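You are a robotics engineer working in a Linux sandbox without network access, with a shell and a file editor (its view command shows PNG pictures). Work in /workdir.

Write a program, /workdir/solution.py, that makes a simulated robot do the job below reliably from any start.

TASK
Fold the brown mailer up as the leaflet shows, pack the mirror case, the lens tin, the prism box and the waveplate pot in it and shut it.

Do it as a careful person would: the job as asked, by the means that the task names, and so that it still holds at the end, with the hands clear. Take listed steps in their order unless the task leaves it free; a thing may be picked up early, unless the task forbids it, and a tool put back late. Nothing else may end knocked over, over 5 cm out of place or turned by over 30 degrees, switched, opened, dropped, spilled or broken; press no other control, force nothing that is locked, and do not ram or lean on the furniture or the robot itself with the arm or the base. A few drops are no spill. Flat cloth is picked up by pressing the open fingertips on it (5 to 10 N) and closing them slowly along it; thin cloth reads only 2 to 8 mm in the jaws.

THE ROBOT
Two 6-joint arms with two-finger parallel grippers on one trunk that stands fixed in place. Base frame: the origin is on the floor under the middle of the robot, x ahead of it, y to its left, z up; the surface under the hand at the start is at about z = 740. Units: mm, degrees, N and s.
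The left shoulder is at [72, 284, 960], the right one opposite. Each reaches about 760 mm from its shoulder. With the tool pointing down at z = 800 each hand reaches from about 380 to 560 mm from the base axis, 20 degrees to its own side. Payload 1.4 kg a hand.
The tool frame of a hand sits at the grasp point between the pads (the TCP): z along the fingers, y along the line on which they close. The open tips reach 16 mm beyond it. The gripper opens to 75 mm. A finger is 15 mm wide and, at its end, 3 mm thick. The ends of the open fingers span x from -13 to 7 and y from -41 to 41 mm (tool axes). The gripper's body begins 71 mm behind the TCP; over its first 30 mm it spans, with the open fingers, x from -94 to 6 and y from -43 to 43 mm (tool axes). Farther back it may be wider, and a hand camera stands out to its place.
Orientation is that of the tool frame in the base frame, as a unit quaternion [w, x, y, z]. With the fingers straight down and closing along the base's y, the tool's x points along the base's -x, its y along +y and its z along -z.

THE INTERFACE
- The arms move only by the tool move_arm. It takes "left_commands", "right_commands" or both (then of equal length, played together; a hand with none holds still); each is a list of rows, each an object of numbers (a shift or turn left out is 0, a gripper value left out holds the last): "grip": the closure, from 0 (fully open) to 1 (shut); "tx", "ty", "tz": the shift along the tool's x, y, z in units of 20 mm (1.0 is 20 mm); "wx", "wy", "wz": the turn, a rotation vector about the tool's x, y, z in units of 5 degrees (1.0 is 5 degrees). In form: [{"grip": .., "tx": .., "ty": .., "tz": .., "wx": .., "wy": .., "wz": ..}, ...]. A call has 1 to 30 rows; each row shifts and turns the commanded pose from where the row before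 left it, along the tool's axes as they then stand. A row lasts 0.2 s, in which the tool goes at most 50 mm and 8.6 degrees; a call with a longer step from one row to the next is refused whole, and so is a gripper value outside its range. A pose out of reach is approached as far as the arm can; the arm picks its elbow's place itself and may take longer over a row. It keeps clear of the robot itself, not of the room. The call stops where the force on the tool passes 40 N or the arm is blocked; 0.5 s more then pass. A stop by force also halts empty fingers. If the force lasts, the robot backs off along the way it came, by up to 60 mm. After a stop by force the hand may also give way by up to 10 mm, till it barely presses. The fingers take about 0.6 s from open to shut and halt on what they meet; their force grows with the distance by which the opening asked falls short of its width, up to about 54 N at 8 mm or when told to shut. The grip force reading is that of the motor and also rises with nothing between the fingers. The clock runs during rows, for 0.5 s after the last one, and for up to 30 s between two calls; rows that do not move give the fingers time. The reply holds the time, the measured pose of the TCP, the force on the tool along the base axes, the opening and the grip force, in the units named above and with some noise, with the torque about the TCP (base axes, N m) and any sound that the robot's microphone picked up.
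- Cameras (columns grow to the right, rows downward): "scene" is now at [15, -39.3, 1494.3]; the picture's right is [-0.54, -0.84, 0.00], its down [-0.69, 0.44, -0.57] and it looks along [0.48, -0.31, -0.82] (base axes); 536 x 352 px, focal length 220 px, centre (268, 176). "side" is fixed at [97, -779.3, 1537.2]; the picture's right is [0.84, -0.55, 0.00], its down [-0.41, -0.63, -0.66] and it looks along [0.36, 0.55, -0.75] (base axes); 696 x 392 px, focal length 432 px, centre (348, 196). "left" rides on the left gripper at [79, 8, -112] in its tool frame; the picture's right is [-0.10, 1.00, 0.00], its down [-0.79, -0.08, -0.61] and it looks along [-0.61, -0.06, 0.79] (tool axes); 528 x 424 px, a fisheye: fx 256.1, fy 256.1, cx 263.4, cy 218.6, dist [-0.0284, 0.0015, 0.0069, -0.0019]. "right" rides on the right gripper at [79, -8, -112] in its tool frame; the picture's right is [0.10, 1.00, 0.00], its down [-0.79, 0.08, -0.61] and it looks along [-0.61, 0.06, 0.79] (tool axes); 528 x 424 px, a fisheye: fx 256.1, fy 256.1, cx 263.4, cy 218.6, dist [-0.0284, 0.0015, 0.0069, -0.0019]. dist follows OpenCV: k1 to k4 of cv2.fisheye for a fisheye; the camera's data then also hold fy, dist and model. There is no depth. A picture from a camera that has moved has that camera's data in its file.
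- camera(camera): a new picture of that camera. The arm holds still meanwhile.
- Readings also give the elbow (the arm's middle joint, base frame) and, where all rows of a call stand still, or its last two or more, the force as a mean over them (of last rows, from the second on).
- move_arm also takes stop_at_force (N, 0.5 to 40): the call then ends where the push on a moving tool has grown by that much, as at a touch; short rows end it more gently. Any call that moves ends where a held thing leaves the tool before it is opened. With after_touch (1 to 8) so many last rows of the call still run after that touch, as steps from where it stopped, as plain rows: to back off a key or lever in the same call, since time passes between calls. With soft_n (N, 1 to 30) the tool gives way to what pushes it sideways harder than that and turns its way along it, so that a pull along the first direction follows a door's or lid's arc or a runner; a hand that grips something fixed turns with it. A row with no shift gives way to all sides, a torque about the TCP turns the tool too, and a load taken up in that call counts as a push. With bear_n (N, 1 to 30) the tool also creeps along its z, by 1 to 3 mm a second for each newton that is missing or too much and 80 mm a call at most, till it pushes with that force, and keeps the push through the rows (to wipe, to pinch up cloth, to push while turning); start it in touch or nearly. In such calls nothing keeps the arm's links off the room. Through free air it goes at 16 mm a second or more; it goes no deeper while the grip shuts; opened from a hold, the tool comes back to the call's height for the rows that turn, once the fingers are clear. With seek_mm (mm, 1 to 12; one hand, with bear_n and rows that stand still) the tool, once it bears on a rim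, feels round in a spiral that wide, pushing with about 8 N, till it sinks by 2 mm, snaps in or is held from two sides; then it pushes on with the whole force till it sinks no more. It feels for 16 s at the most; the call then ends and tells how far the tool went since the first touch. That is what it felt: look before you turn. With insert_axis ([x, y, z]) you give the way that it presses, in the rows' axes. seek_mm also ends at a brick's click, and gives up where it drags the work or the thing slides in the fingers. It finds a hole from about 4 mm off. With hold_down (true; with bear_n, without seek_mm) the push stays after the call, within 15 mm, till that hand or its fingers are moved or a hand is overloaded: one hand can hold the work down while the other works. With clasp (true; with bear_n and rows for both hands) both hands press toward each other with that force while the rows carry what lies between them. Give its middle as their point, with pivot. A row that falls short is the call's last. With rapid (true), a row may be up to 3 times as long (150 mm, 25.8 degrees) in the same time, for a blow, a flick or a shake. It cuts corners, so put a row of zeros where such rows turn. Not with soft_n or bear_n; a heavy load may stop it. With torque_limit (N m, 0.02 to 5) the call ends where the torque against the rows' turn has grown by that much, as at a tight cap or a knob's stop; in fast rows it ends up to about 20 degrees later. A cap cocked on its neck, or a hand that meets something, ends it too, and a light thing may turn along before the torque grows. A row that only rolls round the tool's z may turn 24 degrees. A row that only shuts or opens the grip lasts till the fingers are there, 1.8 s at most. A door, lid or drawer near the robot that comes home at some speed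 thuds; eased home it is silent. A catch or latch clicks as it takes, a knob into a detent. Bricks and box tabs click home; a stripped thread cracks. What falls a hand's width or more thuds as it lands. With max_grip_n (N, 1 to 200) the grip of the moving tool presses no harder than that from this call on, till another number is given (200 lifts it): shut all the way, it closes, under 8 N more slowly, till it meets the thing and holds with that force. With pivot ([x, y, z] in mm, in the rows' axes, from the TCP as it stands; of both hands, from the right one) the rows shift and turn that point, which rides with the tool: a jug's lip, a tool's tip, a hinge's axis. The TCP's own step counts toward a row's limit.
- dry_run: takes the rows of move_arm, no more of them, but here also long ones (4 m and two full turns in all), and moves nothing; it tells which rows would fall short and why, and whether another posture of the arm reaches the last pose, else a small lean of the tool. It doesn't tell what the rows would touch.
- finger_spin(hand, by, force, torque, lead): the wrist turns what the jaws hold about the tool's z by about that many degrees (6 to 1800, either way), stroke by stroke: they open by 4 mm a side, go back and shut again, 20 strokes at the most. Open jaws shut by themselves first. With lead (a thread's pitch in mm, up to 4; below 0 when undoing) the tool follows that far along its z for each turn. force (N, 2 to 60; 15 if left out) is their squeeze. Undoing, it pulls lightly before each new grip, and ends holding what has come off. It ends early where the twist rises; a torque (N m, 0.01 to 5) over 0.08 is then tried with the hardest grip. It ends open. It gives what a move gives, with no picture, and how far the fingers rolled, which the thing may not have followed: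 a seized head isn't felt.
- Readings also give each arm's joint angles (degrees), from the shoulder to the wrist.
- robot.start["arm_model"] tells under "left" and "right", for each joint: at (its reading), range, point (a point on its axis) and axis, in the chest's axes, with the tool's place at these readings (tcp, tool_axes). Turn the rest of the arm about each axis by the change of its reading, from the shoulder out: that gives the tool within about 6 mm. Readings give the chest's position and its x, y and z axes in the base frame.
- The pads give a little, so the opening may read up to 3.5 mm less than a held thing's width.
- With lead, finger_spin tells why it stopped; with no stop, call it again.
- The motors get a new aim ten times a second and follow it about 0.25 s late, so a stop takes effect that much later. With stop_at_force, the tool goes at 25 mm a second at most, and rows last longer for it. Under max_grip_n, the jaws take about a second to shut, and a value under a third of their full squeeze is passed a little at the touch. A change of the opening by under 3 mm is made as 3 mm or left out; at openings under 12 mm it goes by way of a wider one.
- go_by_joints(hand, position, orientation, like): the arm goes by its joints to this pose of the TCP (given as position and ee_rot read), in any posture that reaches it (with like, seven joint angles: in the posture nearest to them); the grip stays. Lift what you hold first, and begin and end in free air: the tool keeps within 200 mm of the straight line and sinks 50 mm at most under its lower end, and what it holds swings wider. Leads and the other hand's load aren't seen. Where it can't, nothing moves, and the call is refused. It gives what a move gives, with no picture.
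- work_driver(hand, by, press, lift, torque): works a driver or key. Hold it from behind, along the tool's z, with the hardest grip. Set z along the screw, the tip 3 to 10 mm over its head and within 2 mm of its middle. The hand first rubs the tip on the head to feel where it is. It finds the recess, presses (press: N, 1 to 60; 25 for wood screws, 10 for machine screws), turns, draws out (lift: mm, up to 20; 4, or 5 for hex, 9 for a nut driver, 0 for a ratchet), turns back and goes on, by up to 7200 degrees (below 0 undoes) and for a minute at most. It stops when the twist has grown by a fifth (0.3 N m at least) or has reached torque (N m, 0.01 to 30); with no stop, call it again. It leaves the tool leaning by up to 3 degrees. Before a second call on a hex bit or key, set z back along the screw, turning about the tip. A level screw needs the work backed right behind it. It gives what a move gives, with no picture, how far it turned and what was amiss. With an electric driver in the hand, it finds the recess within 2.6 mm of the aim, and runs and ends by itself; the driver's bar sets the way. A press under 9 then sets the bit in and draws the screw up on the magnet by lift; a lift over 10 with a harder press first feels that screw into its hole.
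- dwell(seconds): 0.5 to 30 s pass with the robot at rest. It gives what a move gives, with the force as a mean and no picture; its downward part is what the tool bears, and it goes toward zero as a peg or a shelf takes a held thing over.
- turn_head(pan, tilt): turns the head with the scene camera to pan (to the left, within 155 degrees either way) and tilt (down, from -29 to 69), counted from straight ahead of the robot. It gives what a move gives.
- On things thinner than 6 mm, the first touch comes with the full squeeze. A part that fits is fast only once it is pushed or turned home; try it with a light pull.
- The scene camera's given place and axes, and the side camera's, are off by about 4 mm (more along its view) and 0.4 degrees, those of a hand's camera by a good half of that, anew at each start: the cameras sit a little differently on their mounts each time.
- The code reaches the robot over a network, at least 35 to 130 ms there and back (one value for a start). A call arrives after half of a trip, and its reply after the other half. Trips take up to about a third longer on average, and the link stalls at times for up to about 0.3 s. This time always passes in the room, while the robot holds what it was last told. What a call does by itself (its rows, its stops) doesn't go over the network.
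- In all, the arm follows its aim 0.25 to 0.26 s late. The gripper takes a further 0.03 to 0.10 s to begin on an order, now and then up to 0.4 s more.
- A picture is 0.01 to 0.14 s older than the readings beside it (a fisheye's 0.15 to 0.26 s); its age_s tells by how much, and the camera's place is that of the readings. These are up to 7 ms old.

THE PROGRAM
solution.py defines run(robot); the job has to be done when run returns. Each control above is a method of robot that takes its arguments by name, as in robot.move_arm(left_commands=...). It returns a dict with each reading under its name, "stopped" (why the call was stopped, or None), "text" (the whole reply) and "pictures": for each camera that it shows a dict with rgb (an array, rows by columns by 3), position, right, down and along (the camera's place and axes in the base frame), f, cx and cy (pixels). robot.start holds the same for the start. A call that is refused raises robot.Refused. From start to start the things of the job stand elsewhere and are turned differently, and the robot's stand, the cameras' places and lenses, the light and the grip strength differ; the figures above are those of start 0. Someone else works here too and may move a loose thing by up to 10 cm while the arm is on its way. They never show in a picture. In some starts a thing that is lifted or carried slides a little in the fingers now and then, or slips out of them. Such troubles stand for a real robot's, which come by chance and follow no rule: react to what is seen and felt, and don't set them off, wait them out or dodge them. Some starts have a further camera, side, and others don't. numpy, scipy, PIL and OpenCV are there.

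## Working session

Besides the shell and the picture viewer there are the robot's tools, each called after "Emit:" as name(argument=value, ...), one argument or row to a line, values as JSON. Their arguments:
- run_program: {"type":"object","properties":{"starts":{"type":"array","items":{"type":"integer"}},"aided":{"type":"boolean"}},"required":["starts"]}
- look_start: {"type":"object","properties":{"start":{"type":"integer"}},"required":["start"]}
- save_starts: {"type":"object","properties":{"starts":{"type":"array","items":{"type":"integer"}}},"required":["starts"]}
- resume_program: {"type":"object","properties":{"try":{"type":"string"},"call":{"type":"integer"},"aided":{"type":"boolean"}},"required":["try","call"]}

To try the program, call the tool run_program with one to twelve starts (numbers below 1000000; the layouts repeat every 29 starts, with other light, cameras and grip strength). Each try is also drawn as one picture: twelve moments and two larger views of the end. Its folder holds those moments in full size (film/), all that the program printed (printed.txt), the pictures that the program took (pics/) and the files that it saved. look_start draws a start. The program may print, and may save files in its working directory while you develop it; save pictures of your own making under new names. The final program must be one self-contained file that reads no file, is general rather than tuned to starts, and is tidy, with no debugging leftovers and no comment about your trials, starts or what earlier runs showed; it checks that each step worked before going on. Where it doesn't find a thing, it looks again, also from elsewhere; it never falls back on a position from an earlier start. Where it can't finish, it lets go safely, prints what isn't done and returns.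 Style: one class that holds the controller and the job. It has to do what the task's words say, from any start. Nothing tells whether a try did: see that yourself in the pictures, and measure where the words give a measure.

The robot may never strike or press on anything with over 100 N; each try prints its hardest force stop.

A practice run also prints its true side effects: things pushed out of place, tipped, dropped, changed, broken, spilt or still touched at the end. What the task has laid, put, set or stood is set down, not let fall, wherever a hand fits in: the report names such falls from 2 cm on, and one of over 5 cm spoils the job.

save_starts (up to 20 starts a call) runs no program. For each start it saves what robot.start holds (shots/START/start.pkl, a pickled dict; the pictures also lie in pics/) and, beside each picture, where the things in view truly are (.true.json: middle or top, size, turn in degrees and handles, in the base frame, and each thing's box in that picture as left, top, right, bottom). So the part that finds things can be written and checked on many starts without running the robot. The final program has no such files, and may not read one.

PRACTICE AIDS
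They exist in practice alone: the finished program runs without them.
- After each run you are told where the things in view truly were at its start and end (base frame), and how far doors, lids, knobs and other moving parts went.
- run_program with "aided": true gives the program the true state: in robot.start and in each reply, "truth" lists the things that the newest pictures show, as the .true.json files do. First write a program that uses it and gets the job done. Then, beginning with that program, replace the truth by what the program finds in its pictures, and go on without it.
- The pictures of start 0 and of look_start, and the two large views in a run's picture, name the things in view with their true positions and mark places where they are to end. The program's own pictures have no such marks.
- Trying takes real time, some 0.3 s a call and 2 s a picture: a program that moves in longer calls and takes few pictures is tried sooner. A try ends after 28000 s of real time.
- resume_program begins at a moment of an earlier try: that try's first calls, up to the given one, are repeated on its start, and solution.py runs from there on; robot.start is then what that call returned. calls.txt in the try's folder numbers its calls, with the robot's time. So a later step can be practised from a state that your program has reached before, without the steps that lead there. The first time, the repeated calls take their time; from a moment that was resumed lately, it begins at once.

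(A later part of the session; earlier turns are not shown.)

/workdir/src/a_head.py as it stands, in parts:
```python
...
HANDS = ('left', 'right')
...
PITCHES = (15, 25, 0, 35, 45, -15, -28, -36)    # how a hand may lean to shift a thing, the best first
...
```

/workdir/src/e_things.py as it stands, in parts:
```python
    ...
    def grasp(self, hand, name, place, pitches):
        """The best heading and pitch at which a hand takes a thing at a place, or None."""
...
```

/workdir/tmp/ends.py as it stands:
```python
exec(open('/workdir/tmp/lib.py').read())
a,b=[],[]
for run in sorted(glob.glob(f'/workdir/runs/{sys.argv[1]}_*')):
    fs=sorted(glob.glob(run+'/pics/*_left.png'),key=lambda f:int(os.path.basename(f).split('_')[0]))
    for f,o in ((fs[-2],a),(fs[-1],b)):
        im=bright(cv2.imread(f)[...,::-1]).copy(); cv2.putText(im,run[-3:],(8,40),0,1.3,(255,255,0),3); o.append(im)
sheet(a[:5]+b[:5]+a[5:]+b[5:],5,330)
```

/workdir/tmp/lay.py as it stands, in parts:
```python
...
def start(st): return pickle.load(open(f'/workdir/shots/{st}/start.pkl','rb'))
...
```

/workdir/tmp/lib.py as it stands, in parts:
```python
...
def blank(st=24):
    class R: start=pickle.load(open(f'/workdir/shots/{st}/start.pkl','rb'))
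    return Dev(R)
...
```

```bash
cd /workdir; python3 tmp/ends.py 089; cat tmp/lib.py
```

```text
import glob,pickle,sys,os
exec(''.join(open(f).read() for f in sorted(glob.glob('/workdir/src/[a-y]_*.py')))+open('/workdir/dev/devx.py').read())
def blank(st=24):
    class R: start=pickle.load(open(f'/workdir/shots/{st}/start.pkl','rb'))
    return Dev(R)
def last(k=-1): return sorted(glob.glob('/workdir/runs/*'))[k]
def load(run=None): return pickle.load(open((run or last())+'/log.pkl','rb'))
def bright(im,g=.7): return (255*(im/255.)**g).astype(np.uint8)
def sheet(ims,cols,w=None,name='a'):
    w=w or ims[0].shape[1]; ims=[cv2.resize(i,(w,int(i.shape[0]*w/i.shape[1])),interpolation=cv2.INTER_CUBIC if w>i.shape[1] else cv2.INTER_AREA) for i in ims]
    h=max(i.shape[0] for i in ims); ims=[np.pad(i,((0,h-i.shape[0]),(0,0),(0,0))) for i in ims]
    ims+=[ims[0]*0]*(-len(ims)%cols)
    cv2.imwrite(f'/workdir/tmp/{name}.png',np.vstack([np.hstack(ims[i:i+cols]) for i in range(0,len(ims),cols)])[...,::-1])
def trace(L,a=0,b=9999):
    for e in L:
        if a<=e['call']<=b and 'brown mailer' in e['T']:
            m=e['T']['brown mailer']; print(e['call'],e['name'],m['centre'],m['yaw'],m['tilt'],[np.round(e['now'][h+'_position']).tolist() for h in HANDS],' '.join('%s=%.0f'%(v,e['T']['brown mailer '+k]['now']) for k,v in SHORT.items() if 'brown mailer '+k in e['T'] and v in ('FW','BW','LID','TK','LW','RW')))
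```

View /workdir/tmp/a.png

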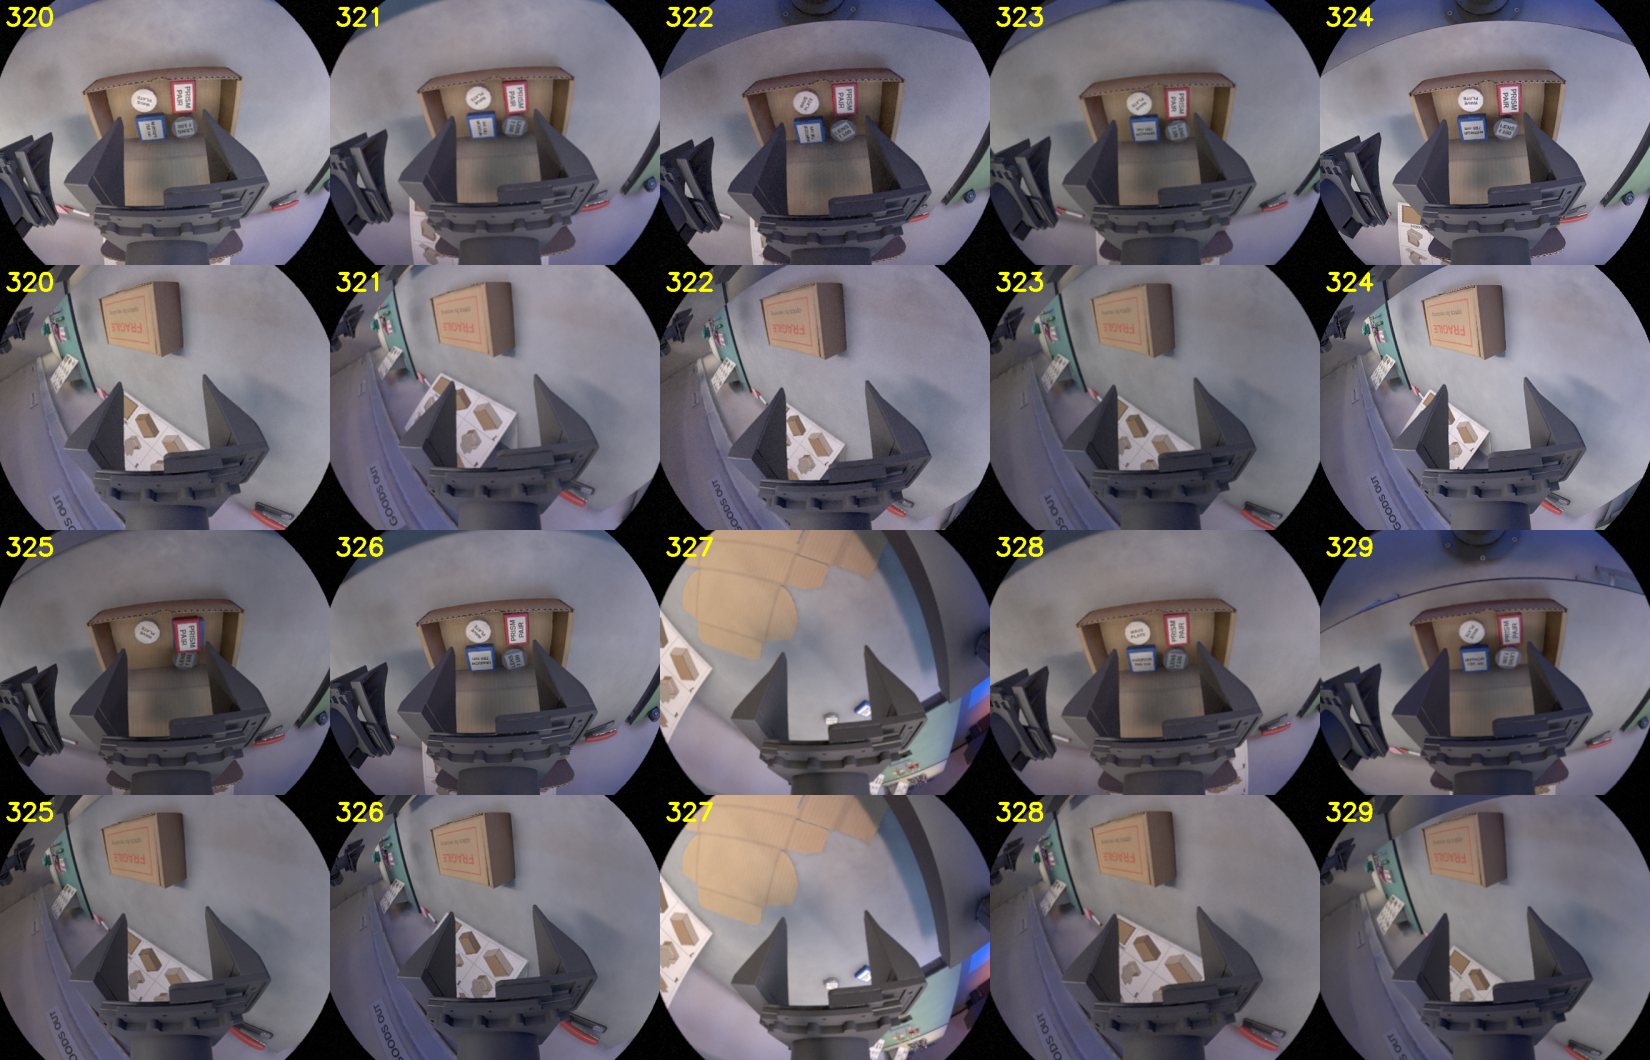

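```bash
cd /workdir && sed -n 1,104p solution.py && sed -n 226,256p solution.py && sed -n 300,428p solution.py
```

```text
"""Folds a roll-end mailer from its flat blank, packs four things in it and shuts it.

Units are mm, degrees and N. The mailer frame has its origin on the table under the middle
of the mailer's floor, +Y toward the lid, +X to the right of that and +Z up.
"""
import re
from contextlib import suppress
from itertools import product
from types import SimpleNamespace

import cv2
import numpy as np
from scipy.ndimage import gaussian_filter1d
from scipy.optimize import least_squares
from scipy.spatial.transform import Rotation

HANDS = ('left', 'right')
SIDE = {'left': -1, 'right': 1}
OTHER = {'left': 'right', 'right': 'left'}
TRIES = 4                 # how often a step is tried
TABLE = 740.0
CARD = 3.0
TIP = 16.0
WORLD = np.eye(4)
# Boxes round the robot's trunk and the feet of its arms, and the trunk's top edge.
TRUNK = np.array([[(-200, -425, 0), (157, 425, 855)], [(0, 240, 0), (120, 360, 965)], [(0, -360, 0), (120, -240, 965)]])
TRUNK_EDGE = np.array([165, 0, 895])
MAP_LOW, MAP_SIZE, MAP_STEP = np.array([100., -800.]), (800, 1600), 4.     # the map of the table

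JOINTS = [0, 1, 3, 4, 5, 6]                                  # the readings that are real joints
PLAY = np.array([.18, .6, .35, .38, .3, .33])                # how far friction leaves each joint behind
STIFFNESS = np.array([72., 72., 72., 9., 9., 9.]) * 1000     # N mm per radian
FLEX = .11                                                   # what the links add to the motors' give
# Errors of an arm's readings: joint zeros, tilt of its foot, sag of two joints, seat of its camera, shift of its foot.
ERROR_MEAN = np.r_[0, -.2, .5, 0, 0, 0, 0, -.3, .1, .62, np.zeros(9)]
ERROR_SPREAD = np.r_[.6, .7, .6, 4.5, 3, 3.5, .5, .5, .08, .1, 2.5, 2.5, 3., .3, .3, .3, 30, 30, 30]
AHEAD = np.array([0., 5, 98, 77, 90, 0])                     # the posture in which the tool's place reads true

# The mailer's panels: the panel each hangs on, a point of the crease, the crease's axis and the corners.
PANELS = {
    'floor': (None, None, None, [(-108.2, -66.4), (108.2, -66.4), (108.2, 66.4), (-108.2, 66.4)]),
    'front wall': ('floor', (0, -66.4), (-1, 0), [(-104.8, -129), (104.8, -129), (104.8, -66.4), (-104.8, -66.4)]),
    'back wall': ('floor', (0, 66.4), (1, 0), [(-104.8, 66.4), (104.8, 66.4), (104.8, 129), (-104.8, 129)]),
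    'lid': ('back wall', (0, 129), (1, 0), [(-96.6, 129), (96.6, 129), (96.6, 258.6), (-96.6, 258.6)]),
    'tuck flap': ('lid', (0, 258.6), (1, 0), [(-92.3, 258.6), (92.3, 258.6), (91.8, 302), (87, 311), (77, 315.6),
                                              (-77, 315.6), (-87, 311), (-91.8, 302)]),
}
SIDE_PANELS = {
    'front ear': ('front wall', [(104.8, -69.5), (104.8, -127.2), (142, -124.8), (167, -111.3), (167, -69.5)]),
    'back ear': ('back wall', [(104.8, 69.5), (104.8, 127.2), (142, 124.8), (167, 111.3), (167, 69.5)]),
    'outer wall': ('floor', [(108.2, -68), (108.2, 68), (171.2, 68), (171.2, -68)]),
    'wall top': ('outer wall', [(171.2, -63.6), (171.2, 63.6), (178, 63.6), (178, -63.6)]),
    'inner wall': ('wall top', [(178, -63.4), (178, 63.4), (238.8, 60.7), (238.8, -60.7)]),
    'wing': ('lid', [(96.6, 131), (96.6, 252.5), (150.7, 233.5), (150.7, 186.7), (134.8, 158.5), (117, 139.3)]),
}
PANELS.update({f'{hand} {name}': (parent if parent in PANELS else f'{hand} {parent}', (side * corners[0][0], 0),
                                  (0, -side), np.multiply(corners, (side, 1)))
               for hand, side in SIDE.items() for name, (parent, corners) in SIDE_PANELS.items()})
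MIDDLE = (0, 60, 0)       # the middle of the flat blank
# The lies [x, y, yaw] at which the mailer is worked on: sideways, by the hand at its front, and with the lid away.
SIDEWAYS = {'right': np.array([395., -40., -12.]), 'left': np.array([395., 40., 192.])}
UPRIGHT = np.array([380., 0., -90.])
# Views of the flat blank for the left hand: x, y, z, heading, lean ahead and lean outward.
FIRST_VIEWS = [(310, 150, 884, 0, 10, 0), (330, 100, 834, -75, 0, 0), (310, 120, 810, -20, -15, 0),
               (400, 120, 840, -30, 0, 25)]
SECOND_VIEWS = [(330, 60, 830, -75, 0, 0), (370, 170, 820, -15, -5, 40), (400, 20, 860, -90, 0, 25),
                (300, 40, 830, 0, -15, 0)]

# The things: length, width, whether round, colour against the table's, and the size of the white label.
THINGS = {
    'mirror case': (52, 52, False, (.3, .55, 1.1), (41, 41)),
    'lens tin': (48, 48, True, (1.05, 1.05, 1.15), (33, 33)),
    'prism box': (58, 40, False, (1.05, .3, .25), (48, 31)),
    'waveplate pot': (42, 42, True, (1.45, 1.45, 1.45), (28, 28)),
}
HEIGHT = 18.
BROWN = (1.2, .85, .55)   # the card's colour against the table's
SHADE = 9.                # what changes more slowly than over this length is taken for shade
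PITCHES = (15, 25, 0, 35, 45, -15, -28, -36)    # how a hand may lean to shift a thing, the best first
# Where each thing is lowered into the mailer (X, Y), to which Y it is then eased, and the hand's pitch.
SLOTS = {
    'mirror case': (29, 27, 37, 35),
    'lens tin': (-31, 29, 39, 35),
    'prism box': (-33, -23, -17, 19),
    'waveplate pot': (31, -24, -22, 19),
}

# Views of the table for the left hand, when a thing is missing: x, y, z and heading.
SEARCH_VIEWS = [(310, 130, 900, 60), (310, 400, 900, -80), (420, 420, 900, 20), (450, 200, 900, 0)]

# Cut edges of the right half of the flat blank, anticlockwise.
OUTLINE = [
    [(11, -129), (104, -129)],
    [(106, -127.2), (142, -124.8), (167, -111.3), (167, -73)],
    [(180, -63.4), (238.8, -60.7), (238.8, -48)],
    [(238.8, -22), (238.8, 22)],
    [(238.8, 48), (238.8, 60.7), (180, 63.4)],
    [(167, 73), (167, 111.3), (142, 124.8), (115, 126.7)],
    [(117, 139.3), (134.8, 158.5), (150.7, 186.7), (150.7, 233.5), (98, 252)],
    [(92.3, 262), (91.8, 300)],
    [(77, 315.6), (0, 315.6)],
]




def grow(mask, radius):
    return cv2.distanceTransform((~mask).astype(np.uint8), cv2.DIST_L2, 5) <= radius


def footprint(name, place=(0, 0, 0), margin=0.):
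    """Points round a thing that lies at a place [x, y, yaw]."""
    length, width, is_round = THINGS[name][:3]
    if is_round:
        points = (length / 2 + margin) * polar(np.arange(0, 360, 15)).T
    else:
        points = np.array([(1, 1), (-1, 1), (-1, -1), (1, -1)]) * (length / 2 + margin, width / 2 + margin)
    return points @ turn(z=place[2])[:2, :2].T + place[:2]


def thing_template(name, yaw, drift, step, ground):
    """How a thing looks in a top view at the level of its top, as logarithms. Its foot lies off by drift."""
    colour, label = THINGS[name][3:]
    size = int(80 / step) | 1
    image = np.full((size * 4, size * 4, 3), ground, np.float32)
    top = footprint(name, (0, 0, yaw))
    label = np.array([(1, 1), (-1, 1), (-1, -1), (1, -1)]) * label / 2 @ turn(z=yaw)[:2, :2].T
    for corners, paint in ((np.r_[top, top + drift], np.minimum(colour, 1.15) * .62), (top, colour),
                           (label, [1.45] * 3), (label * .7, [1.15] * 3)):
        fill(image, corners * 4 / step + size * 2 - .5, np.array(paint, float).tolist())
    image = np.log(blur(cv2.resize(image, (size, size), interpolation=cv2.INTER_AREA), 1))
    return image - blur(image, SHADE / step)


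def creases(**values):
    """Drives the two arms and does the job. A step that cannot be done raises a RuntimeError."""

    def __init__(self, robot):
        self.robot = robot
        self.now = robot.start
        self.arms = {hand: self.new_arm(hand) for hand in HANDS}
        self.mailer = flat(420, 0, 0)   # the mailer frame in the base frame
        self.angles = {}          # how far the mailer's creases are folded
        self.eye_error = np.zeros(6)   # how the scene camera sits off its given pose
        self.pan = None           # where the head has been turned to
        self.side = 1             # -1 while waypoints are mirrored, for the mailer's other side
        self.views = []           # where the hand cameras stood over the flat blank
        self.lies = []            # the places [x, y, yaw] at which the flat blank has lain
        self.things = {}          # the places [x, y, yaw] of the things that are not packed yet
        self.parked = {}          # where things have been set aside
        self.tabs = dict.fromkeys(HANDS, 0)    # how many tabs of each side have clicked home
        self.packed = []
        self.table = None         # the bare part of the table's map
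        self.clutter = []         # spots that look like card but are not the mailer
        self.first = 'right'      # the hand at the blank's front while it lies sideways
        self.holder = None        # the hand that holds the mailer by its front wall
        self.grip = 0.            # the X at which that hand has the wall
        self.carrying = None      # the hand that carries a thing, the thing, where it lay and the hand's pitch
        for hand in HANDS:
            self.resync(hand)

    # ------------------------------------------------------------------ arms

    def new_arm(self, hand):
        model = self.now['arm_model'][hand]
        chest = pose(self.now['chest position'], np.array(self.now['chest axes']).T)
        axes = unit(np.array(model['axis'])[JOINTS] @ chest[:3, :3].T)
        cross = np.cross(np.eye(3), axes[:, None])
        tool = pose(model['tcp'], Rotation.from_matrix(np.array(model['tool_axes']).T).as_matrix())
        return SimpleNamespace(zero=np.array(model['at'])[JOINTS], limits=np.array(model['range'])[JOINTS],
                               points=apply(chest, np.array(model['point'])[JOINTS]), axes=axes,
                               cross=cross, tool=chest @ tool, errors=ERROR_MEAN.copy(), width=75.)

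    def chain(self, hand, joints):
        """The tool's pose as the robot reads it at these joints, and the joints' points and axes."""
        arm = self.arms[hand]
        angles = np.radians(joints - arm.zero)[:, None, None]
        turns = np.eye(3) + np.sin(angles) * arm.cross + (1 - np.cos(angles)) * (arm.cross @ arm.cross)
        axes, place, points, directions = np.eye(3), np.zeros(3), np.zeros((6, 3)), np.zeros((6, 3))
        for i in range(6):
            points[i], directions[i] = axes @ arm.points[i] + place, axes @ arm.axes[i]
            axes = axes @ turns[i]
            place = points[i] - axes @ arm.points[i]
        return pose(place, axes) @ arm.tool, points, directions

    def true_chain(self, hand, joints, errors=None):
        """The same for the true tool, which the errors of the readings put elsewhere."""
        arm = self.arms[hand]
        errors = arm.errors if errors is None else errors
        tool, points, directions = self.chain(hand, joints + errors[:6])
        lever = apply(tool, (-30, 0, -150)) - points[2:4]
        weight = .015 * (lever[:, 1] * directions[2:4, 0] - lever[:, 0] * directions[2:4, 1])
        sag = np.r_[0, 0, -errors[8:10] * weight, 0, 0]
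        tool, points, directions = self.chain(hand, joints + errors[:6] + sag)
        tilt = turn(*errors[6:8])
        foot = pose(arm.points[0] - tilt @ arm.points[0] + errors[16:], tilt)
        return foot @ tool, apply(foot, points), directions @ tilt.T

    def safe_range(self, hand):
        """The lowest and highest readings of the joints that keep off their stops, which misread joints meet early."""
        arm = self.arms[hand]
        low, high = arm.limits.T + np.maximum(7 - np.outer((1, -1), arm.errors[:6]), 1.5) * ((1,), (-1,))
        low[2] = 30
        return low, high

    def solve(self, hand, target, joints, chain=None):
        """The joints nearest to a pose of the tool, and by how much the fingertips miss it."""
        low, high = self.arms[hand].limits.T if chain else self.safe_range(hand)
        chain = chain or self.true_chain
        for _ in range(30):
            tool, points, directions = chain(hand, joints)
            tip = apply(tool, (0, 0, TIP))
            miss = np.r_[apply(target, (0, 0, TIP)) - tip, turn_of(target[:3, :3] @ tool[:3, :3].T) / 2]
            slopes = np.r_[np.radians(np.cross(directions, tip - points).T), directions.T / 2]
            free = np.ones(6)
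            for _ in range(2):
                usable = slopes * free
                step = np.linalg.solve(usable.T @ usable + .002 * np.eye(6), usable.T @ miss)
                free *= ~((joints <= low) & (step < 0) | (joints >= high) & (step > 0))
            if np.abs(step).max() < .01:
                break
            joints = np.clip(joints + step * min(1, 15 / np.abs(step).max()), low, high)
        return joints, np.linalg.norm(miss)

    def posture(self, hand, target):
        """Solves for a pose of the tool from the arm's usual posture, wherever the arm is now."""
        away = apply(target, (-44, 0, -190))[:2] - self.arms[hand].points[0][:2]
        bearing = np.degrees(np.arctan2(away[1], away[0]))
        pitch = np.degrees(np.arctan2(target[:2, 2] @ unit(away), -target[2, 2]))
        rest = turn(z=-bearing) @ turn(*pitch * polar(bearing + 90)) @ target[:3, :3]
        roll = np.clip(np.degrees(np.arctan2(rest[1, 0], -rest[0, 0])), -115, 115)
        return self.solve(hand, target, np.array([SIDE[hand] * bearing, 25, 95, 55, 90, SIDE[hand] * roll]))

    def read_tool(self, hand):
        w, x, y, z = self.now[hand + '_ee_rot']
        return pose(self.now[hand + '_position'], Rotation.from_quat([x, y, z, w]).as_matrix())

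    def read_joints(self, hand):
        joints = np.array(self.now[hand + '_joint angles'])[JOINTS]
        return self.solve(hand, self.read_tool(hand), joints, self.chain)[0]

    def tool(self, hand):
        """The true pose of the tool in the base frame."""
        joints = self.read_joints(hand)
        strain = self.solve(hand, self.arms[hand].command, joints, self.chain)[0] - joints
        return self.true_chain(hand, joints - FLEX * strain)[0]

    def aimed(self, hand):
        """The pose of the tool at its last waypoint, in the base frame."""
        return self.true_chain(hand, self.arms[hand].joints)[0]

    def tip(self, hand):
        """The point between the fingertips in the mailer frame."""
        return apply(inverse(self.work()) @ self.tool(hand), (0, 0, TIP))

    def miss(self, hand):
        """How far the fingertips are from their last waypoint, in the mailer frame."""
        return self.tip(hand) - apply(inverse(self.work()) @ self.aimed(hand), (0, 0, TIP))

    def work(self):
        """The mailer frame, mirrored to the side that is being worked on."""
        return self.mailer @ np.diag([self.side, 1., 1., 1.])

    def resync(self, hand):
```

```bash
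cd /workdir && sed -n 1115,1136p solution.py; sed -n 1230,1336p solution.py; sed -n 1,140p runs/089_start327/calls.txt | awk '{printf "%s:%s:%s ", $1,$2,$4}'; echo; cat dev/devx.py
```

```text
    # ------------------------------------------------------------------ the scene camera

    def glance(self, pan=0):
        """A picture from the scene camera, with the camera's true pose."""
        if pan != self.pan:
            self.call('turn_head', pan=pan, tilt=60)
            self.pan = pan
        picture = self.call('camera', camera='scene')['pictures']['scene']
        return picture, camera_pose(picture) @ shift(self.eye_error)

    def hidden(self, camera, low, shape, step):
        """The part of a top view of the table that the robot hides."""
        mask = np.zeros(shape, np.uint8)
        from_head = camera[2, 3] > TABLE + 500
        mask[:, :max(0, int(((cast(camera, TRUNK_EDGE) if from_head else TRUNK_EDGE)[0] - low[0]) / step))] = 1
        for hand in HANDS if from_head else ():
            for *point, radius in self.spheres(hand, self.read_joints(hand)):
                scale = (camera[2, 3] - TABLE) / (camera[2, 3] - point[2])
                middle = ((cast(camera, np.array(point)) - low) / step).round().astype(int)
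                cv2.circle(mask, middle.tolist(), int((radius + 12) * scale / step), 1, -1)
        return mask > 0

                               wrong=wrong.sum() + 6 * ((values[9:-1] / spread[9:-1]) ** 2).sum())

    def locate(self, *outcomes, hand=None, **spreads):
        """Finds the mailer again, with the scene camera or a hand's, and tells whether it lies where it did.

        The outcomes are sets of angles that its creases may have by now. The spreads name the
        creases to be measured, with how many degrees they may be off those.
        """
        spreads = {'place': 10, **creases(**spreads)}
        if any(self.tabs.values()):     # a locked side keeps the front and back walls square
            spreads = {name: spread for name, spread in spreads.items() if name not in ('front wall', 'back wall')}
        guesses = [{**self.angles, **outcome} for outcome in outcomes or [{}]]
        for pan in (0, 0, 25, -25):
            picture, camera = self.look(hand) if hand else self.glance(pan)
            fits = [self.fit_mailer(picture, camera, self.mailer, angles, spreads) for angles in guesses]
            if max(fit.agrees for fit in fits) < .86:
                yaws = yaw_of(self.mailer) + np.arange(-60, 61, 4)
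                for angles in guesses:
                    rough = self.search_mailer(picture, camera, angles, yaws)
                    rough = self.fit_mailer(picture, camera, rough, angles, {'place': 20}).state[0]
                    fits.append(self.fit_mailer(picture, camera, rough, angles, spreads))
            fit = min(fits, key=lambda fit: fit.wrong)
            if fit.agrees > .7:
                change = inverse(self.mailer) @ fit.state[0]
                self.mailer, self.angles = fit.state
                return np.hypot(*change[:2, 3]) < 14 and abs(yaw_of(change)) < 5
        raise RuntimeError('the mailer is not to be seen as it should be')

    def survey(self):
        """Finds the flat blank, and what else on the table looks like card."""
        self.home()
        picture, camera = self.glance()
        self.mailer = self.search_mailer(picture, camera, {}, range(0, 360, 4))
        self.locate(place=20)
        card, seen = self.card_view(picture, camera, MAP_LOW, MAP_SIZE, MAP_STEP)
        blank = grow(self.silhouette(camera, self.mailer, {}, MAP_LOW, card.shape, MAP_STEP) > 0, 12 / MAP_STEP)
        count, patches = cv2.connectedComponents(((card > .5) & seen & ~blank).astype(np.uint8))
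        for patch in range(1, count):
            (x, y), radius = cv2.minEnclosingCircle(np.argwhere(patches == patch)[:, ::-1].astype(np.float32))
            x, y = MAP_LOW + MAP_STEP * np.array([x, y])
            if x > 600 and abs(y) < 450 and radius > 3:
                self.clutter.append((x, y, MAP_STEP * radius + 8))

    # ------------------------------------------------------------------ the things

    @staticmethod
    def match_thing(picture, camera, name, middle, reach, step, taken=(), inside=False):
        """The best match for a thing within reach of a middle and away from taken places: score, [x, y, yaw]."""
        low, level = np.subtract(middle, reach + 40), TABLE + inside * CARD + HEIGHT
        image = np.log(blur(top_view(picture, camera, low, [2 * reach + 80] * 2, step, level), .7))
        image -= blur(image, SHADE / step)
        drift = cast(camera, np.array([*middle, level - HEIGHT]), level) - middle
        length, width, is_round = THINGS[name][:3]
        yaws = np.arange(0, 90 if length == width else 180, 15 if is_round or reach > 150 else 5)
        templates = [thing_template(name, yaw, drift, step, BROWN if inside else 1) for yaw in yaws]
        scores = np.array([cv2.matchTemplate(image, template, cv2.TM_CCOEFF_NORMED) for template in templates])
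        low = low + step * (len(templates[0]) - 1) / 2
        x, y = np.meshgrid(*[start + step * np.arange(count) for start, count in zip(low, scores.shape[:0:-1])])
        allowed = (x > 140) & (x < 780)
        for place in taken:
            allowed &= np.hypot(x - place[0], y - place[1]) > 36
        best = np.array(np.unravel_index((scores * allowed).argmax(), scores.shape))
        peak, between = scores[tuple(best)], np.zeros(3)
        for axis, offset in enumerate(np.eye(3, dtype=int)):
            before, after = (scores[tuple((best + sign * offset) % scores.shape)] for sign in (-1, 1))
            between[axis] = np.clip((after - before) / (2 * max(2 * peak - before - after, 1e-6)), -.5, .5)
        yaw, row, column = best + between
        return peak, np.array([low[0] + step * column, low[1] + step * row, yaw * yaws[1]])

    def match_things(self, picture, camera, names, taken=()):
        """Searches the whole table for these things. Gives the score and the place of each."""
        taken, found = list(taken), {}
        while len(found) < len(names):
            matches = []
            for name in set(names) - set(found):
                for y in (-350, 350):
                    place = self.match_thing(picture, camera, name, np.array([480, y]), 350, 3., taken)[1]
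                    matches.append((*self.match_thing(picture, camera, name, place[:2], 8, 1.5, taken), name))
            score, place, name = max(matches, key=lambda match: match[0])
            found[name] = score, place
            taken.append(place)
        return found

    def find_things(self):
        """Looks for things outside the mailer, and seeks those that are neither seen nor packed from other places."""
        found, floor = {}, [(x, y, 0) for x in range(-75, 76, 30) for y in range(-45, 46, 30)]
        inside = list(apply(self.mailer, floor)) if self.angles else []

        def search(picture, camera):
            missing = [name for name in THINGS if name not in found]
            matches = self.match_things(picture, camera, missing, inside + list(found.values()))
            found.update({name: place for name, (score, place) in matches.items()
                          if score > (.66 if name in self.packed else .55)})
            return all(name in found or name in self.packed for name in THINGS)

        self.home()
        if not search(*self.glance()):
            self.swing({hand: aim((250, -SIDE[hand] * 230, 1000), lean(SIDE[hand] * 20, -15)) for hand in HANDS}, WORLD)
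            complete = search(*self.glance())
            self.home()
            for (x, y, z, heading), hand in product(SEARCH_VIEWS, HANDS):
                if not complete:
                    self.swing({hand: aim((x, -SIDE[hand] * y, z), lean(-SIDE[hand] * heading))}, WORLD, still=2)
                    complete = search(*self.look(hand))
                    self.home(hand)
        self.things, self.packed = found, [name for name in self.packed if name not in found]

1:4.7:move_arm 2:5.5:go_by_joints 3:6.2:go_by_joints 4:7.4:turn_head 5:7.5:camera 6:7.8:camera 7:12.3:move_arm 8:12.3:camera 9:16.4:move_arm 10:16.5:camera 11:20.2:move_arm 12:20.2:camera 13:23.2:move_arm 14:23.3:camera 15:27.4:move_arm 16:28.2:go_by_joints 17:31.9:move_arm 18:32.0:camera 19:36.7:move_arm 20:36.8:camera 21:40.8:move_arm 22:40.9:camera 23:44.1:move_arm 24:44.2:camera 25:48.2:move_arm 26:48.9:go_by_joints 27:49.0:camera 28:50.3:camera 29:50.8:camera 30:52.2:move_arm 31:53.0:go_by_joints 32:53.7:go_by_joints 33:53.8:camera 34:60.2:move_arm 35:60.3:camera 36:64.5:move_arm 37:65.3:go_by_joints 38:66.1:go_by_joints 39:71.2:move_arm 40:71.3:camera 41:76.5:move_arm 42:77.3:go_by_joints 43:82.7:move_arm 44:82.7:camera 45:88.2:move_arm 46:89.0:go_by_joints 47:89.0:camera 48:93.4:move_arm 49:93.5:camera 50:94.5:move_arm 51:95.3:move_arm 52:96.5:move_arm 53:98.0:move_arm 54:99.0:move_arm 55:102.8:move_arm 56:103.6:move_arm 57:104.7:move_arm 58:106.3:move_arm 59:107.3:move_arm 60:108.5:move_arm 61:110.6:move_arm 62:111.4:go_by_joints 63:112.2:go_by_joints 64:112.2:camera 65:118.5:move_arm 66:118.5:camera 67:122.7:move_arm 68:123.5:go_by_joints 69:124.2:go_by_joints 70:129.4:move_arm 71:129.4:camera 72:134.6:move_arm 73:135.4:go_by_joints 74:140.7:move_arm 75:140.8:camera 76:146.2:move_arm 77:147.0:go_by_joints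 78:149.4:move_arm 79:149.5:camera 80:150.6:move_arm 81:151.4:move_arm 82:152.5:move_arm 83:154.1:move_arm 84:155.1:move_arm 85:157.4:move_arm 86:158.2:move_arm 87:159.3:move_arm 88:160.7:move_arm 89:161.7:move_arm 90:163.0:move_arm 91:165.2:move_arm 92:166.0:go_by_joints 93:166.7:go_by_joints 94:166.8:camera 95:171.1:move_arm 96:171.2:camera 97:172.5:move_arm 98:173.2:move_arm 99:174.4:move_arm 100:176.2:move_arm 101:177.2:move_arm 102:178.9:move_arm 103:179.9:move_arm 104:181.1:move_arm 105:182.2:move_arm 106:184.0:move_arm 107:185.0:move_arm 108:186.1:move_arm 109:187.4:move_arm 110:189.2:move_arm 111:190.7:move_arm 112:191.7:move_arm 113:193.7:move_arm 114:194.5:go_by_joints 115:195.3:go_by_joints 116:195.3:camera 117:196.4:move_arm 118:197.2:go_by_joints 119:197.9:go_by_joints 120:198.0:camera 121:204.3:move_arm 122:204.4:camera 123:208.6:move_arm 124:209.3:go_by_joints 125:210.1:go_by_joints 126:215.3:move_arm 127:215.3:camera 128:220.5:move_arm 129:221.3:go_by_joints 130:226.7:move_arm 131:226.8:camera 132:232.2:move_arm 133:232.9:go_by_joints 134:233.0:camera 135:236.6:move_arm 136:236.7:camera 137:238.2:move_arm 138:238.9:move_arm 139:240.1:move_arm 140:241.7:move_arm 

import pickle, os
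np.set_printoptions(precision=1, suppress=True, linewidth=200)
SHORT={'front wall':'FW','back wall':'BW','lid':'LID','tuck flap':'TK','left front ear':'LFE','right front ear':'RFE','left back ear':'LBE','right back ear':'RBE','left outer wall':'LO','left wall top':'LT','left inner wall':'LI','right outer wall':'RO','right wall top':'RT','right inner wall':'RI','left lid wing':'LW','right lid wing':'RW'}
def tidy(o): return re.sub(r'\[ +','[',re.sub(r' +',' ',o.replace('. ',' ').replace('.]',']').replace('-0 ','0 ').replace('-0]','0]')))
class Dev(MailerPacker):
    side=1; gauge=np.eye(4)
    def __init__(s, robot, state=None):
        s.log=[]; s.calls=0; s.T={}; s.shown={}; s.lines=[]
        if state:
            s.pan=0; s.holder=None; s.grip=-68; s.first='right'; s.__dict__.update(pickle.load(open(f'/workdir/{state}.pkl','rb'))); s.robot=robot; s.now=robot.start if 'left_position' in robot.start else s.now
        else: super().__init__(robot)
        for a in s.arms.values(): a.errors=np.r_[a.errors,0,0,0][:19]
        s.lines=[]; s.take(robot.start)
    def say(s,o): s.lines.append(tidy(o))
    def remark(s,c,o):
        if c: s.say('  ! '+o)
    def take(s,r):
        s.T.update({t['name']:t for t in r.get('truth',[])})
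    def call(s,name,**kw):
        r=super().call(name,**kw); s.calls+=1; s.take(r)
        for l in r['text'].split('\n'):
            if not l.startswith(('left_','right_','chest','head','clock','taken')) and 'allow a turn' not in l and 'stops so far' not in l and 'hardest press' not in l and l.strip(): s.say(f'   >> {s.calls} {l[:200]}')
        s.log.append(dict(name=name,call=s.calls,reply=r,now={k:v for k,v in s.now.items() if k not in('pictures','truth')},errors={h:a.errors.copy() for h,a in s.arms.items()},mailer=s.mailer.copy(),T=dict(s.T),angles=dict(s.angles),eye=s.eye_error.copy(),things=dict(s.things),clutter=s.clutter))
        return r
    def keep(s,name):
        s.say(f'== state {name} {s.steps()[name][0]} call {s.calls}')
        pickle.dump({k:v for k,v in s.__dict__.items() if k not in ('robot','log')},open(f'{name}.pkl','wb'))
    def go(s,after=None,until=None):
        for k in range(0 if after is None else int(after)+1,len(s.steps()) if until is None else int(until)+1):
            st=s.steps()[k]
            for n in range(TRIES):
                if s.attempt(*st): break
                s.say(f'RETRY {st[0]} #{s.calls}')
            else: raise RuntimeError('could not '+st[0])
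            s.keep(k)
    def save(s): pickle.dump(s.log,open('log.pkl','wb')); open('notes.txt','w').write('\n'.join(s.lines)+'\n')
    def pic(s,c='scene'):
        try: return s.look(c) if c in HANDS else s.call('camera',camera=c)
        except RuntimeError: return None
    def true_lie(s):
        m=s.T['brown mailer']; return [m['centre'][0],m['centre'][1],m['yaw']]
    def sync(s): s.mailer=flat(*s.true_lie())
    def ang(s): return {v:s.T['brown mailer '+k]['now'] for k,v in SHORT.items() if 'brown mailer '+k in s.T}
    def note(s,tag,*hands,frame=None,thing=None):
        o=f'{tag} #{s.calls}'; frame=s.work() if frame is None else frame
        if 'brown mailer' in s.T:
            m=s.T['brown mailer']; D=inverse(s.mailer)@s.gauge@flat(*s.true_lie()); o+=f' d={D[0,3]:.0f},{D[1,3]:.0f},{yaw_of(D):.0f}'+(f' tilt {m["tilt"]}' if m.get('tilt') else '')
            for k,v in s.ang().items():
                if abs(v-s.shown.get(k,0))>1.5: o+=f' {k}={v:.0f}'; s.shown[k]=v
        if thing and thing[0] in s.T: t=s.T[thing[0]]; o+=f' true-est {apply(s.gauge,t["centre"])[:2]-thing[1][:2]} z{t["centre"][2]:.0f} yaw {t["yaw"]:.0f} tilt {t["tilt"]}'
        for h in hands:
            want=apply(inverse(frame)@s.true_chain(h,s.arms[h].joints)[0],(0,0,TIP)); tip=apply(inverse(frame)@s.tool(h),(0,0,TIP))
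            o+=f' | {h[0]} {tip.round(0)} e{(tip-want).round(0)} F{(np.array(s.now[h+"_contact_force"])@frame[:3,:3]).round(0)} w{s.now[h+"_width"]:.1f}'
        s.say(o)
    def report(s,fits,fit,spreads):
        s.log and s.log[-1].setdefault('fits',[]).append((s.mailer.copy(),dict(s.angles),s.eye_error.copy(),spreads,(fit.state[0],dict(fit.state[1]))))
        A=s.ang(); old=s.mailer; s.mailer=fit.state[0]
        s.note(f'  fit {fit.agrees:.2f}'+(' w'+'/'.join(str(int(f.wrong)) for f in fits) if len(fits)>1 else '')+''.join(f" {v}~{fit.state[1].get(k,0):.0f}"+(f"({A[v]:.0f})" if v in A else '') for k,v in ((k.replace('lid wing','wing'),v) for k,v in SHORT.items()) if k in spreads)); s.mailer=old
    def calibrate(s,views):
        super().calibrate(views)
        if 'brown mailer' in s.T: s.gauge=s.mailer@inverse(flat(*s.true_lie()))
        s.say(f'cal {[a.errors[:6].round(1) for a in s.arms.values()]} eye {s.eye_error} gauge {np.r_[s.mailer[:2,3]-s.true_lie()[:2],yaw_of(s.gauge)] if "brown mailer" in s.T else ""}')
def run(robot):
    global D
    D=None
    try: job(robot); print('DONE',D.calls)
    except Exception as e:
        import traceback; o=f'ABORT #{D.calls} {e!r} '+' '.join(f'{f.name}:{f.lineno}' for f in traceback.extract_tb(e.__traceback__)[2:]); print(o); D.say(o); D.pic('scene'); D.pic('side'); D.note('end')
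    finally:
        if D is not None: D.save()
def dev(robot,state=None):
    global D
    D=Dev(robot,state); return D
```

View /workdir/runs/089_start327/film.png

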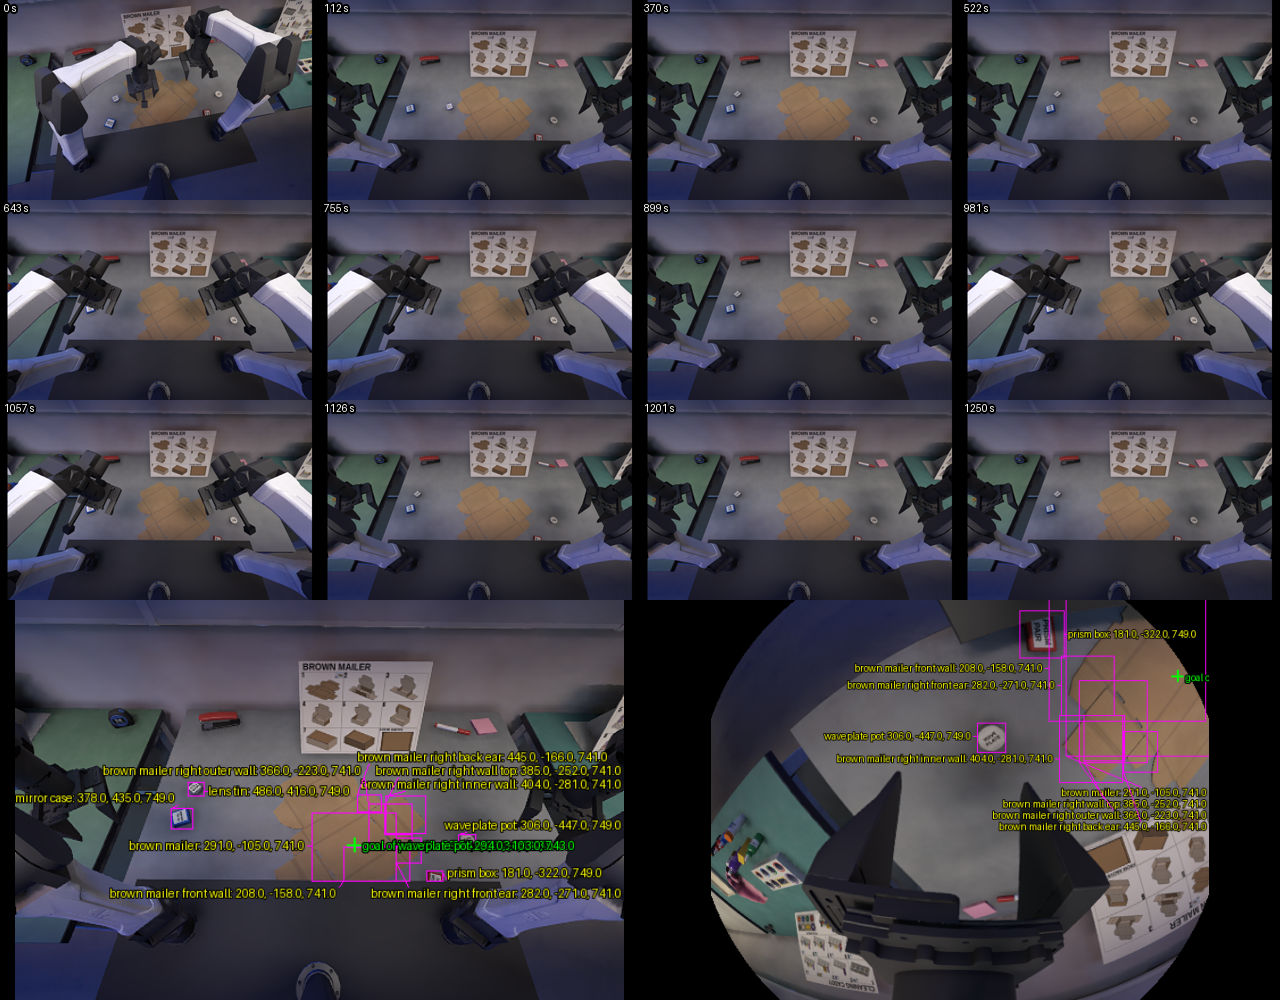

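```bash
cd /workdir && awk '{printf "%s:%s:%s ", $1,$2,$4}' runs/089_start327/calls.txt | tr ' ' '\n' | sed -n 135,215p | tr '\n' ' '; echo; cat > tmp/near.py <<'EOF'
exec(open('/workdir/tmp/lib.py').read())
import json
s=blank(8) if os.path.exists('/workdir/shots/8/start.pkl') else blank()
print(s.arms['right'].points[0], s.arms['left'].points[0])
for p in [(192,-333,-9),(181,-322,-15)]:
    for h in HANDS: print(p,h,s.grasp(h,'prism box',np.array(p,float),PITCHES))
for name,yaws in (('prism box',range(0,180,30)),('lens tin',[0])):
  print(name)
  for x in (170,185,200,215,230,250,280):
    print(x,' '.join('%d'%sum(s.grasp('right',name,np.array([x,y,a],float),PITCHES) is not None for a in yaws) for y in range(-560,1,40)))
EOF
time python3 tmp/near.py; ls runs/089_start327/pics | grep png | tr '\n' ' ' | cut -c1-900
```

```text
135:236.6:move_arm 136:236.7:camera 137:238.2:move_arm 138:238.9:move_arm 139:240.1:move_arm 140:241.7:move_arm 141:242.6:move_arm 142:246.4:move_arm 143:247.2:move_arm 144:248.4:move_arm 145:250.4:move_arm 146:251.3:move_arm 147:252.5:move_arm 148:255.1:move_arm 149:255.8:go_by_joints 150:256.6:go_by_joints 151:256.7:camera 152:263.3:move_arm 153:263.3:camera 154:267.5:move_arm 155:268.3:go_by_joints 156:269.1:go_by_joints 157:274.2:move_arm 158:274.3:camera 159:279.5:move_arm 160:280.3:go_by_joints 161:285.7:move_arm 162:285.8:camera 163:291.2:move_arm 164:292.0:go_by_joints 165:292.9:move_arm 166:293.6:go_by_joints 167:294.4:go_by_joints 168:294.4:camera 169:301.2:move_arm 170:301.3:camera 171:305.5:move_arm 172:306.3:go_by_joints 173:307.0:go_by_joints 174:312.2:move_arm 175:312.3:camera 176:317.5:move_arm 177:318.3:go_by_joints 178:323.7:move_arm 179:323.7:camera 180:329.2:move_arm 181:329.9:go_by_joints 182:330.8:move_arm 183:331.5:go_by_joints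 184:332.3:go_by_joints 185:332.4:camera 186:339.1:move_arm 187:339.2:camera 188:343.4:move_arm 189:344.2:go_by_joints 190:345.0:go_by_joints 191:350.2:move_arm 192:350.2:camera 193:355.4:move_arm 194:356.2:go_by_joints 195:361.6:move_arm 196:361.6:camera 197:367.1:move_arm 198:367.8:go_by_joints 199:368.7:move_arm 200:369.4:go_by_joints 201:370.2:go_by_joints 202:370.3:camera 203:377.0:move_arm 204:377.0:camera 205:381.3:move_arm 206:382.0:go_by_joints 207:382.8:go_by_joints 208:388.0:move_arm 209:388.1:camera 210:393.3:move_arm 211:394.1:go_by_joints 212:399.5:move_arm 213:399.5:camera 214:405.0:move_arm 215:405.8:go_by_joints 
[  60.  -299.9  919. ] [ 60.  300.1 919. ]
(192, -333, -9) left None
(192, -333, -9) right (np.float64(-8.999999999999993), -28)
(181, -322, -15) left None
(181, -322, -15) right (np.float64(-15.000000000000007), -36)
prism box
170 6 6 6 0 0 0 0 0 0 0 0 0 0 0 0
185 6 6 6 3 1 1 1 1 1 1 1 1 1 1 1
200 6 6 6 5 3 3 3 3 3 3 3 3 3 3 3
215 6 6 6 6 5 5 5 5 5 5 5 4 4 4 4
230 6 6 6 6 5 5 5 5 5 5 5 5 5 5 5
250 6 6 6 6 6 6 6 6 6 6 6 6 6 6 6
280 6 6 6 6 6 6 6 6 6 6 6 6 6 6 6
lens tin
170 1 1 1 0 0 0 0 0 0 0 0 0 0 0 0
185 1 1 1 1 1 1 1 1 1 1 1 1 1 1 1
200 1 1 1 1 1 1 1 1 1 1 1 1 1 1 1
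215 1 1 1 1 1 1 1 1 1 1 1 1 1 1 1
230 1 1 1 1 1 1 1 1 1 1 1 1 1 1 1
250 1 1 1 1 1 1 1 1 1 1 1 1 1 1 1
280 1 1 1 1 1 1 1 1 1 1 1 1 1 1 1
000_left.png 000_right.png 000_scene.png 000_side.png 006_scene.png 007_scene.png 009_left.png 012_left.png 014_left.png 017_left.png 022_right.png 024_right.png 027_right.png 029_right.png 033_scene.png 034_scene.png 035_scene.png 039_scene.png 042_scene.png 049_left.png 055_right.png 059_scene.png 061_left.png 079_scene.png 082_scene.png 088_left.png 093_right.png 098_right.png 115_scene.png 117_right.png 139_scene.png 143_scene.png 145_scene.png 151_left.png 156_right.png 159_scene.png 161_left.png 177_scene.png 179_scene.png 184_left.png 189_right.png 196_scene.png 198_scene.png 203_left.png 208_right.png 214_scene.png 216_scene.png 221_left.png 226_right.png 232_scene.png 234_scene.png 239_left.png 244_right.png 250_scene.png 252_scene.png 257_left.png 262_right.png 268_scene.png 270_scene.png 275_left.png 279_right.png 286_scene.png 288_scene.png 293_left.png 297_right.png 304_scen
real	0m34.123s
user	0m33.969s
sys	0m0.055s
```

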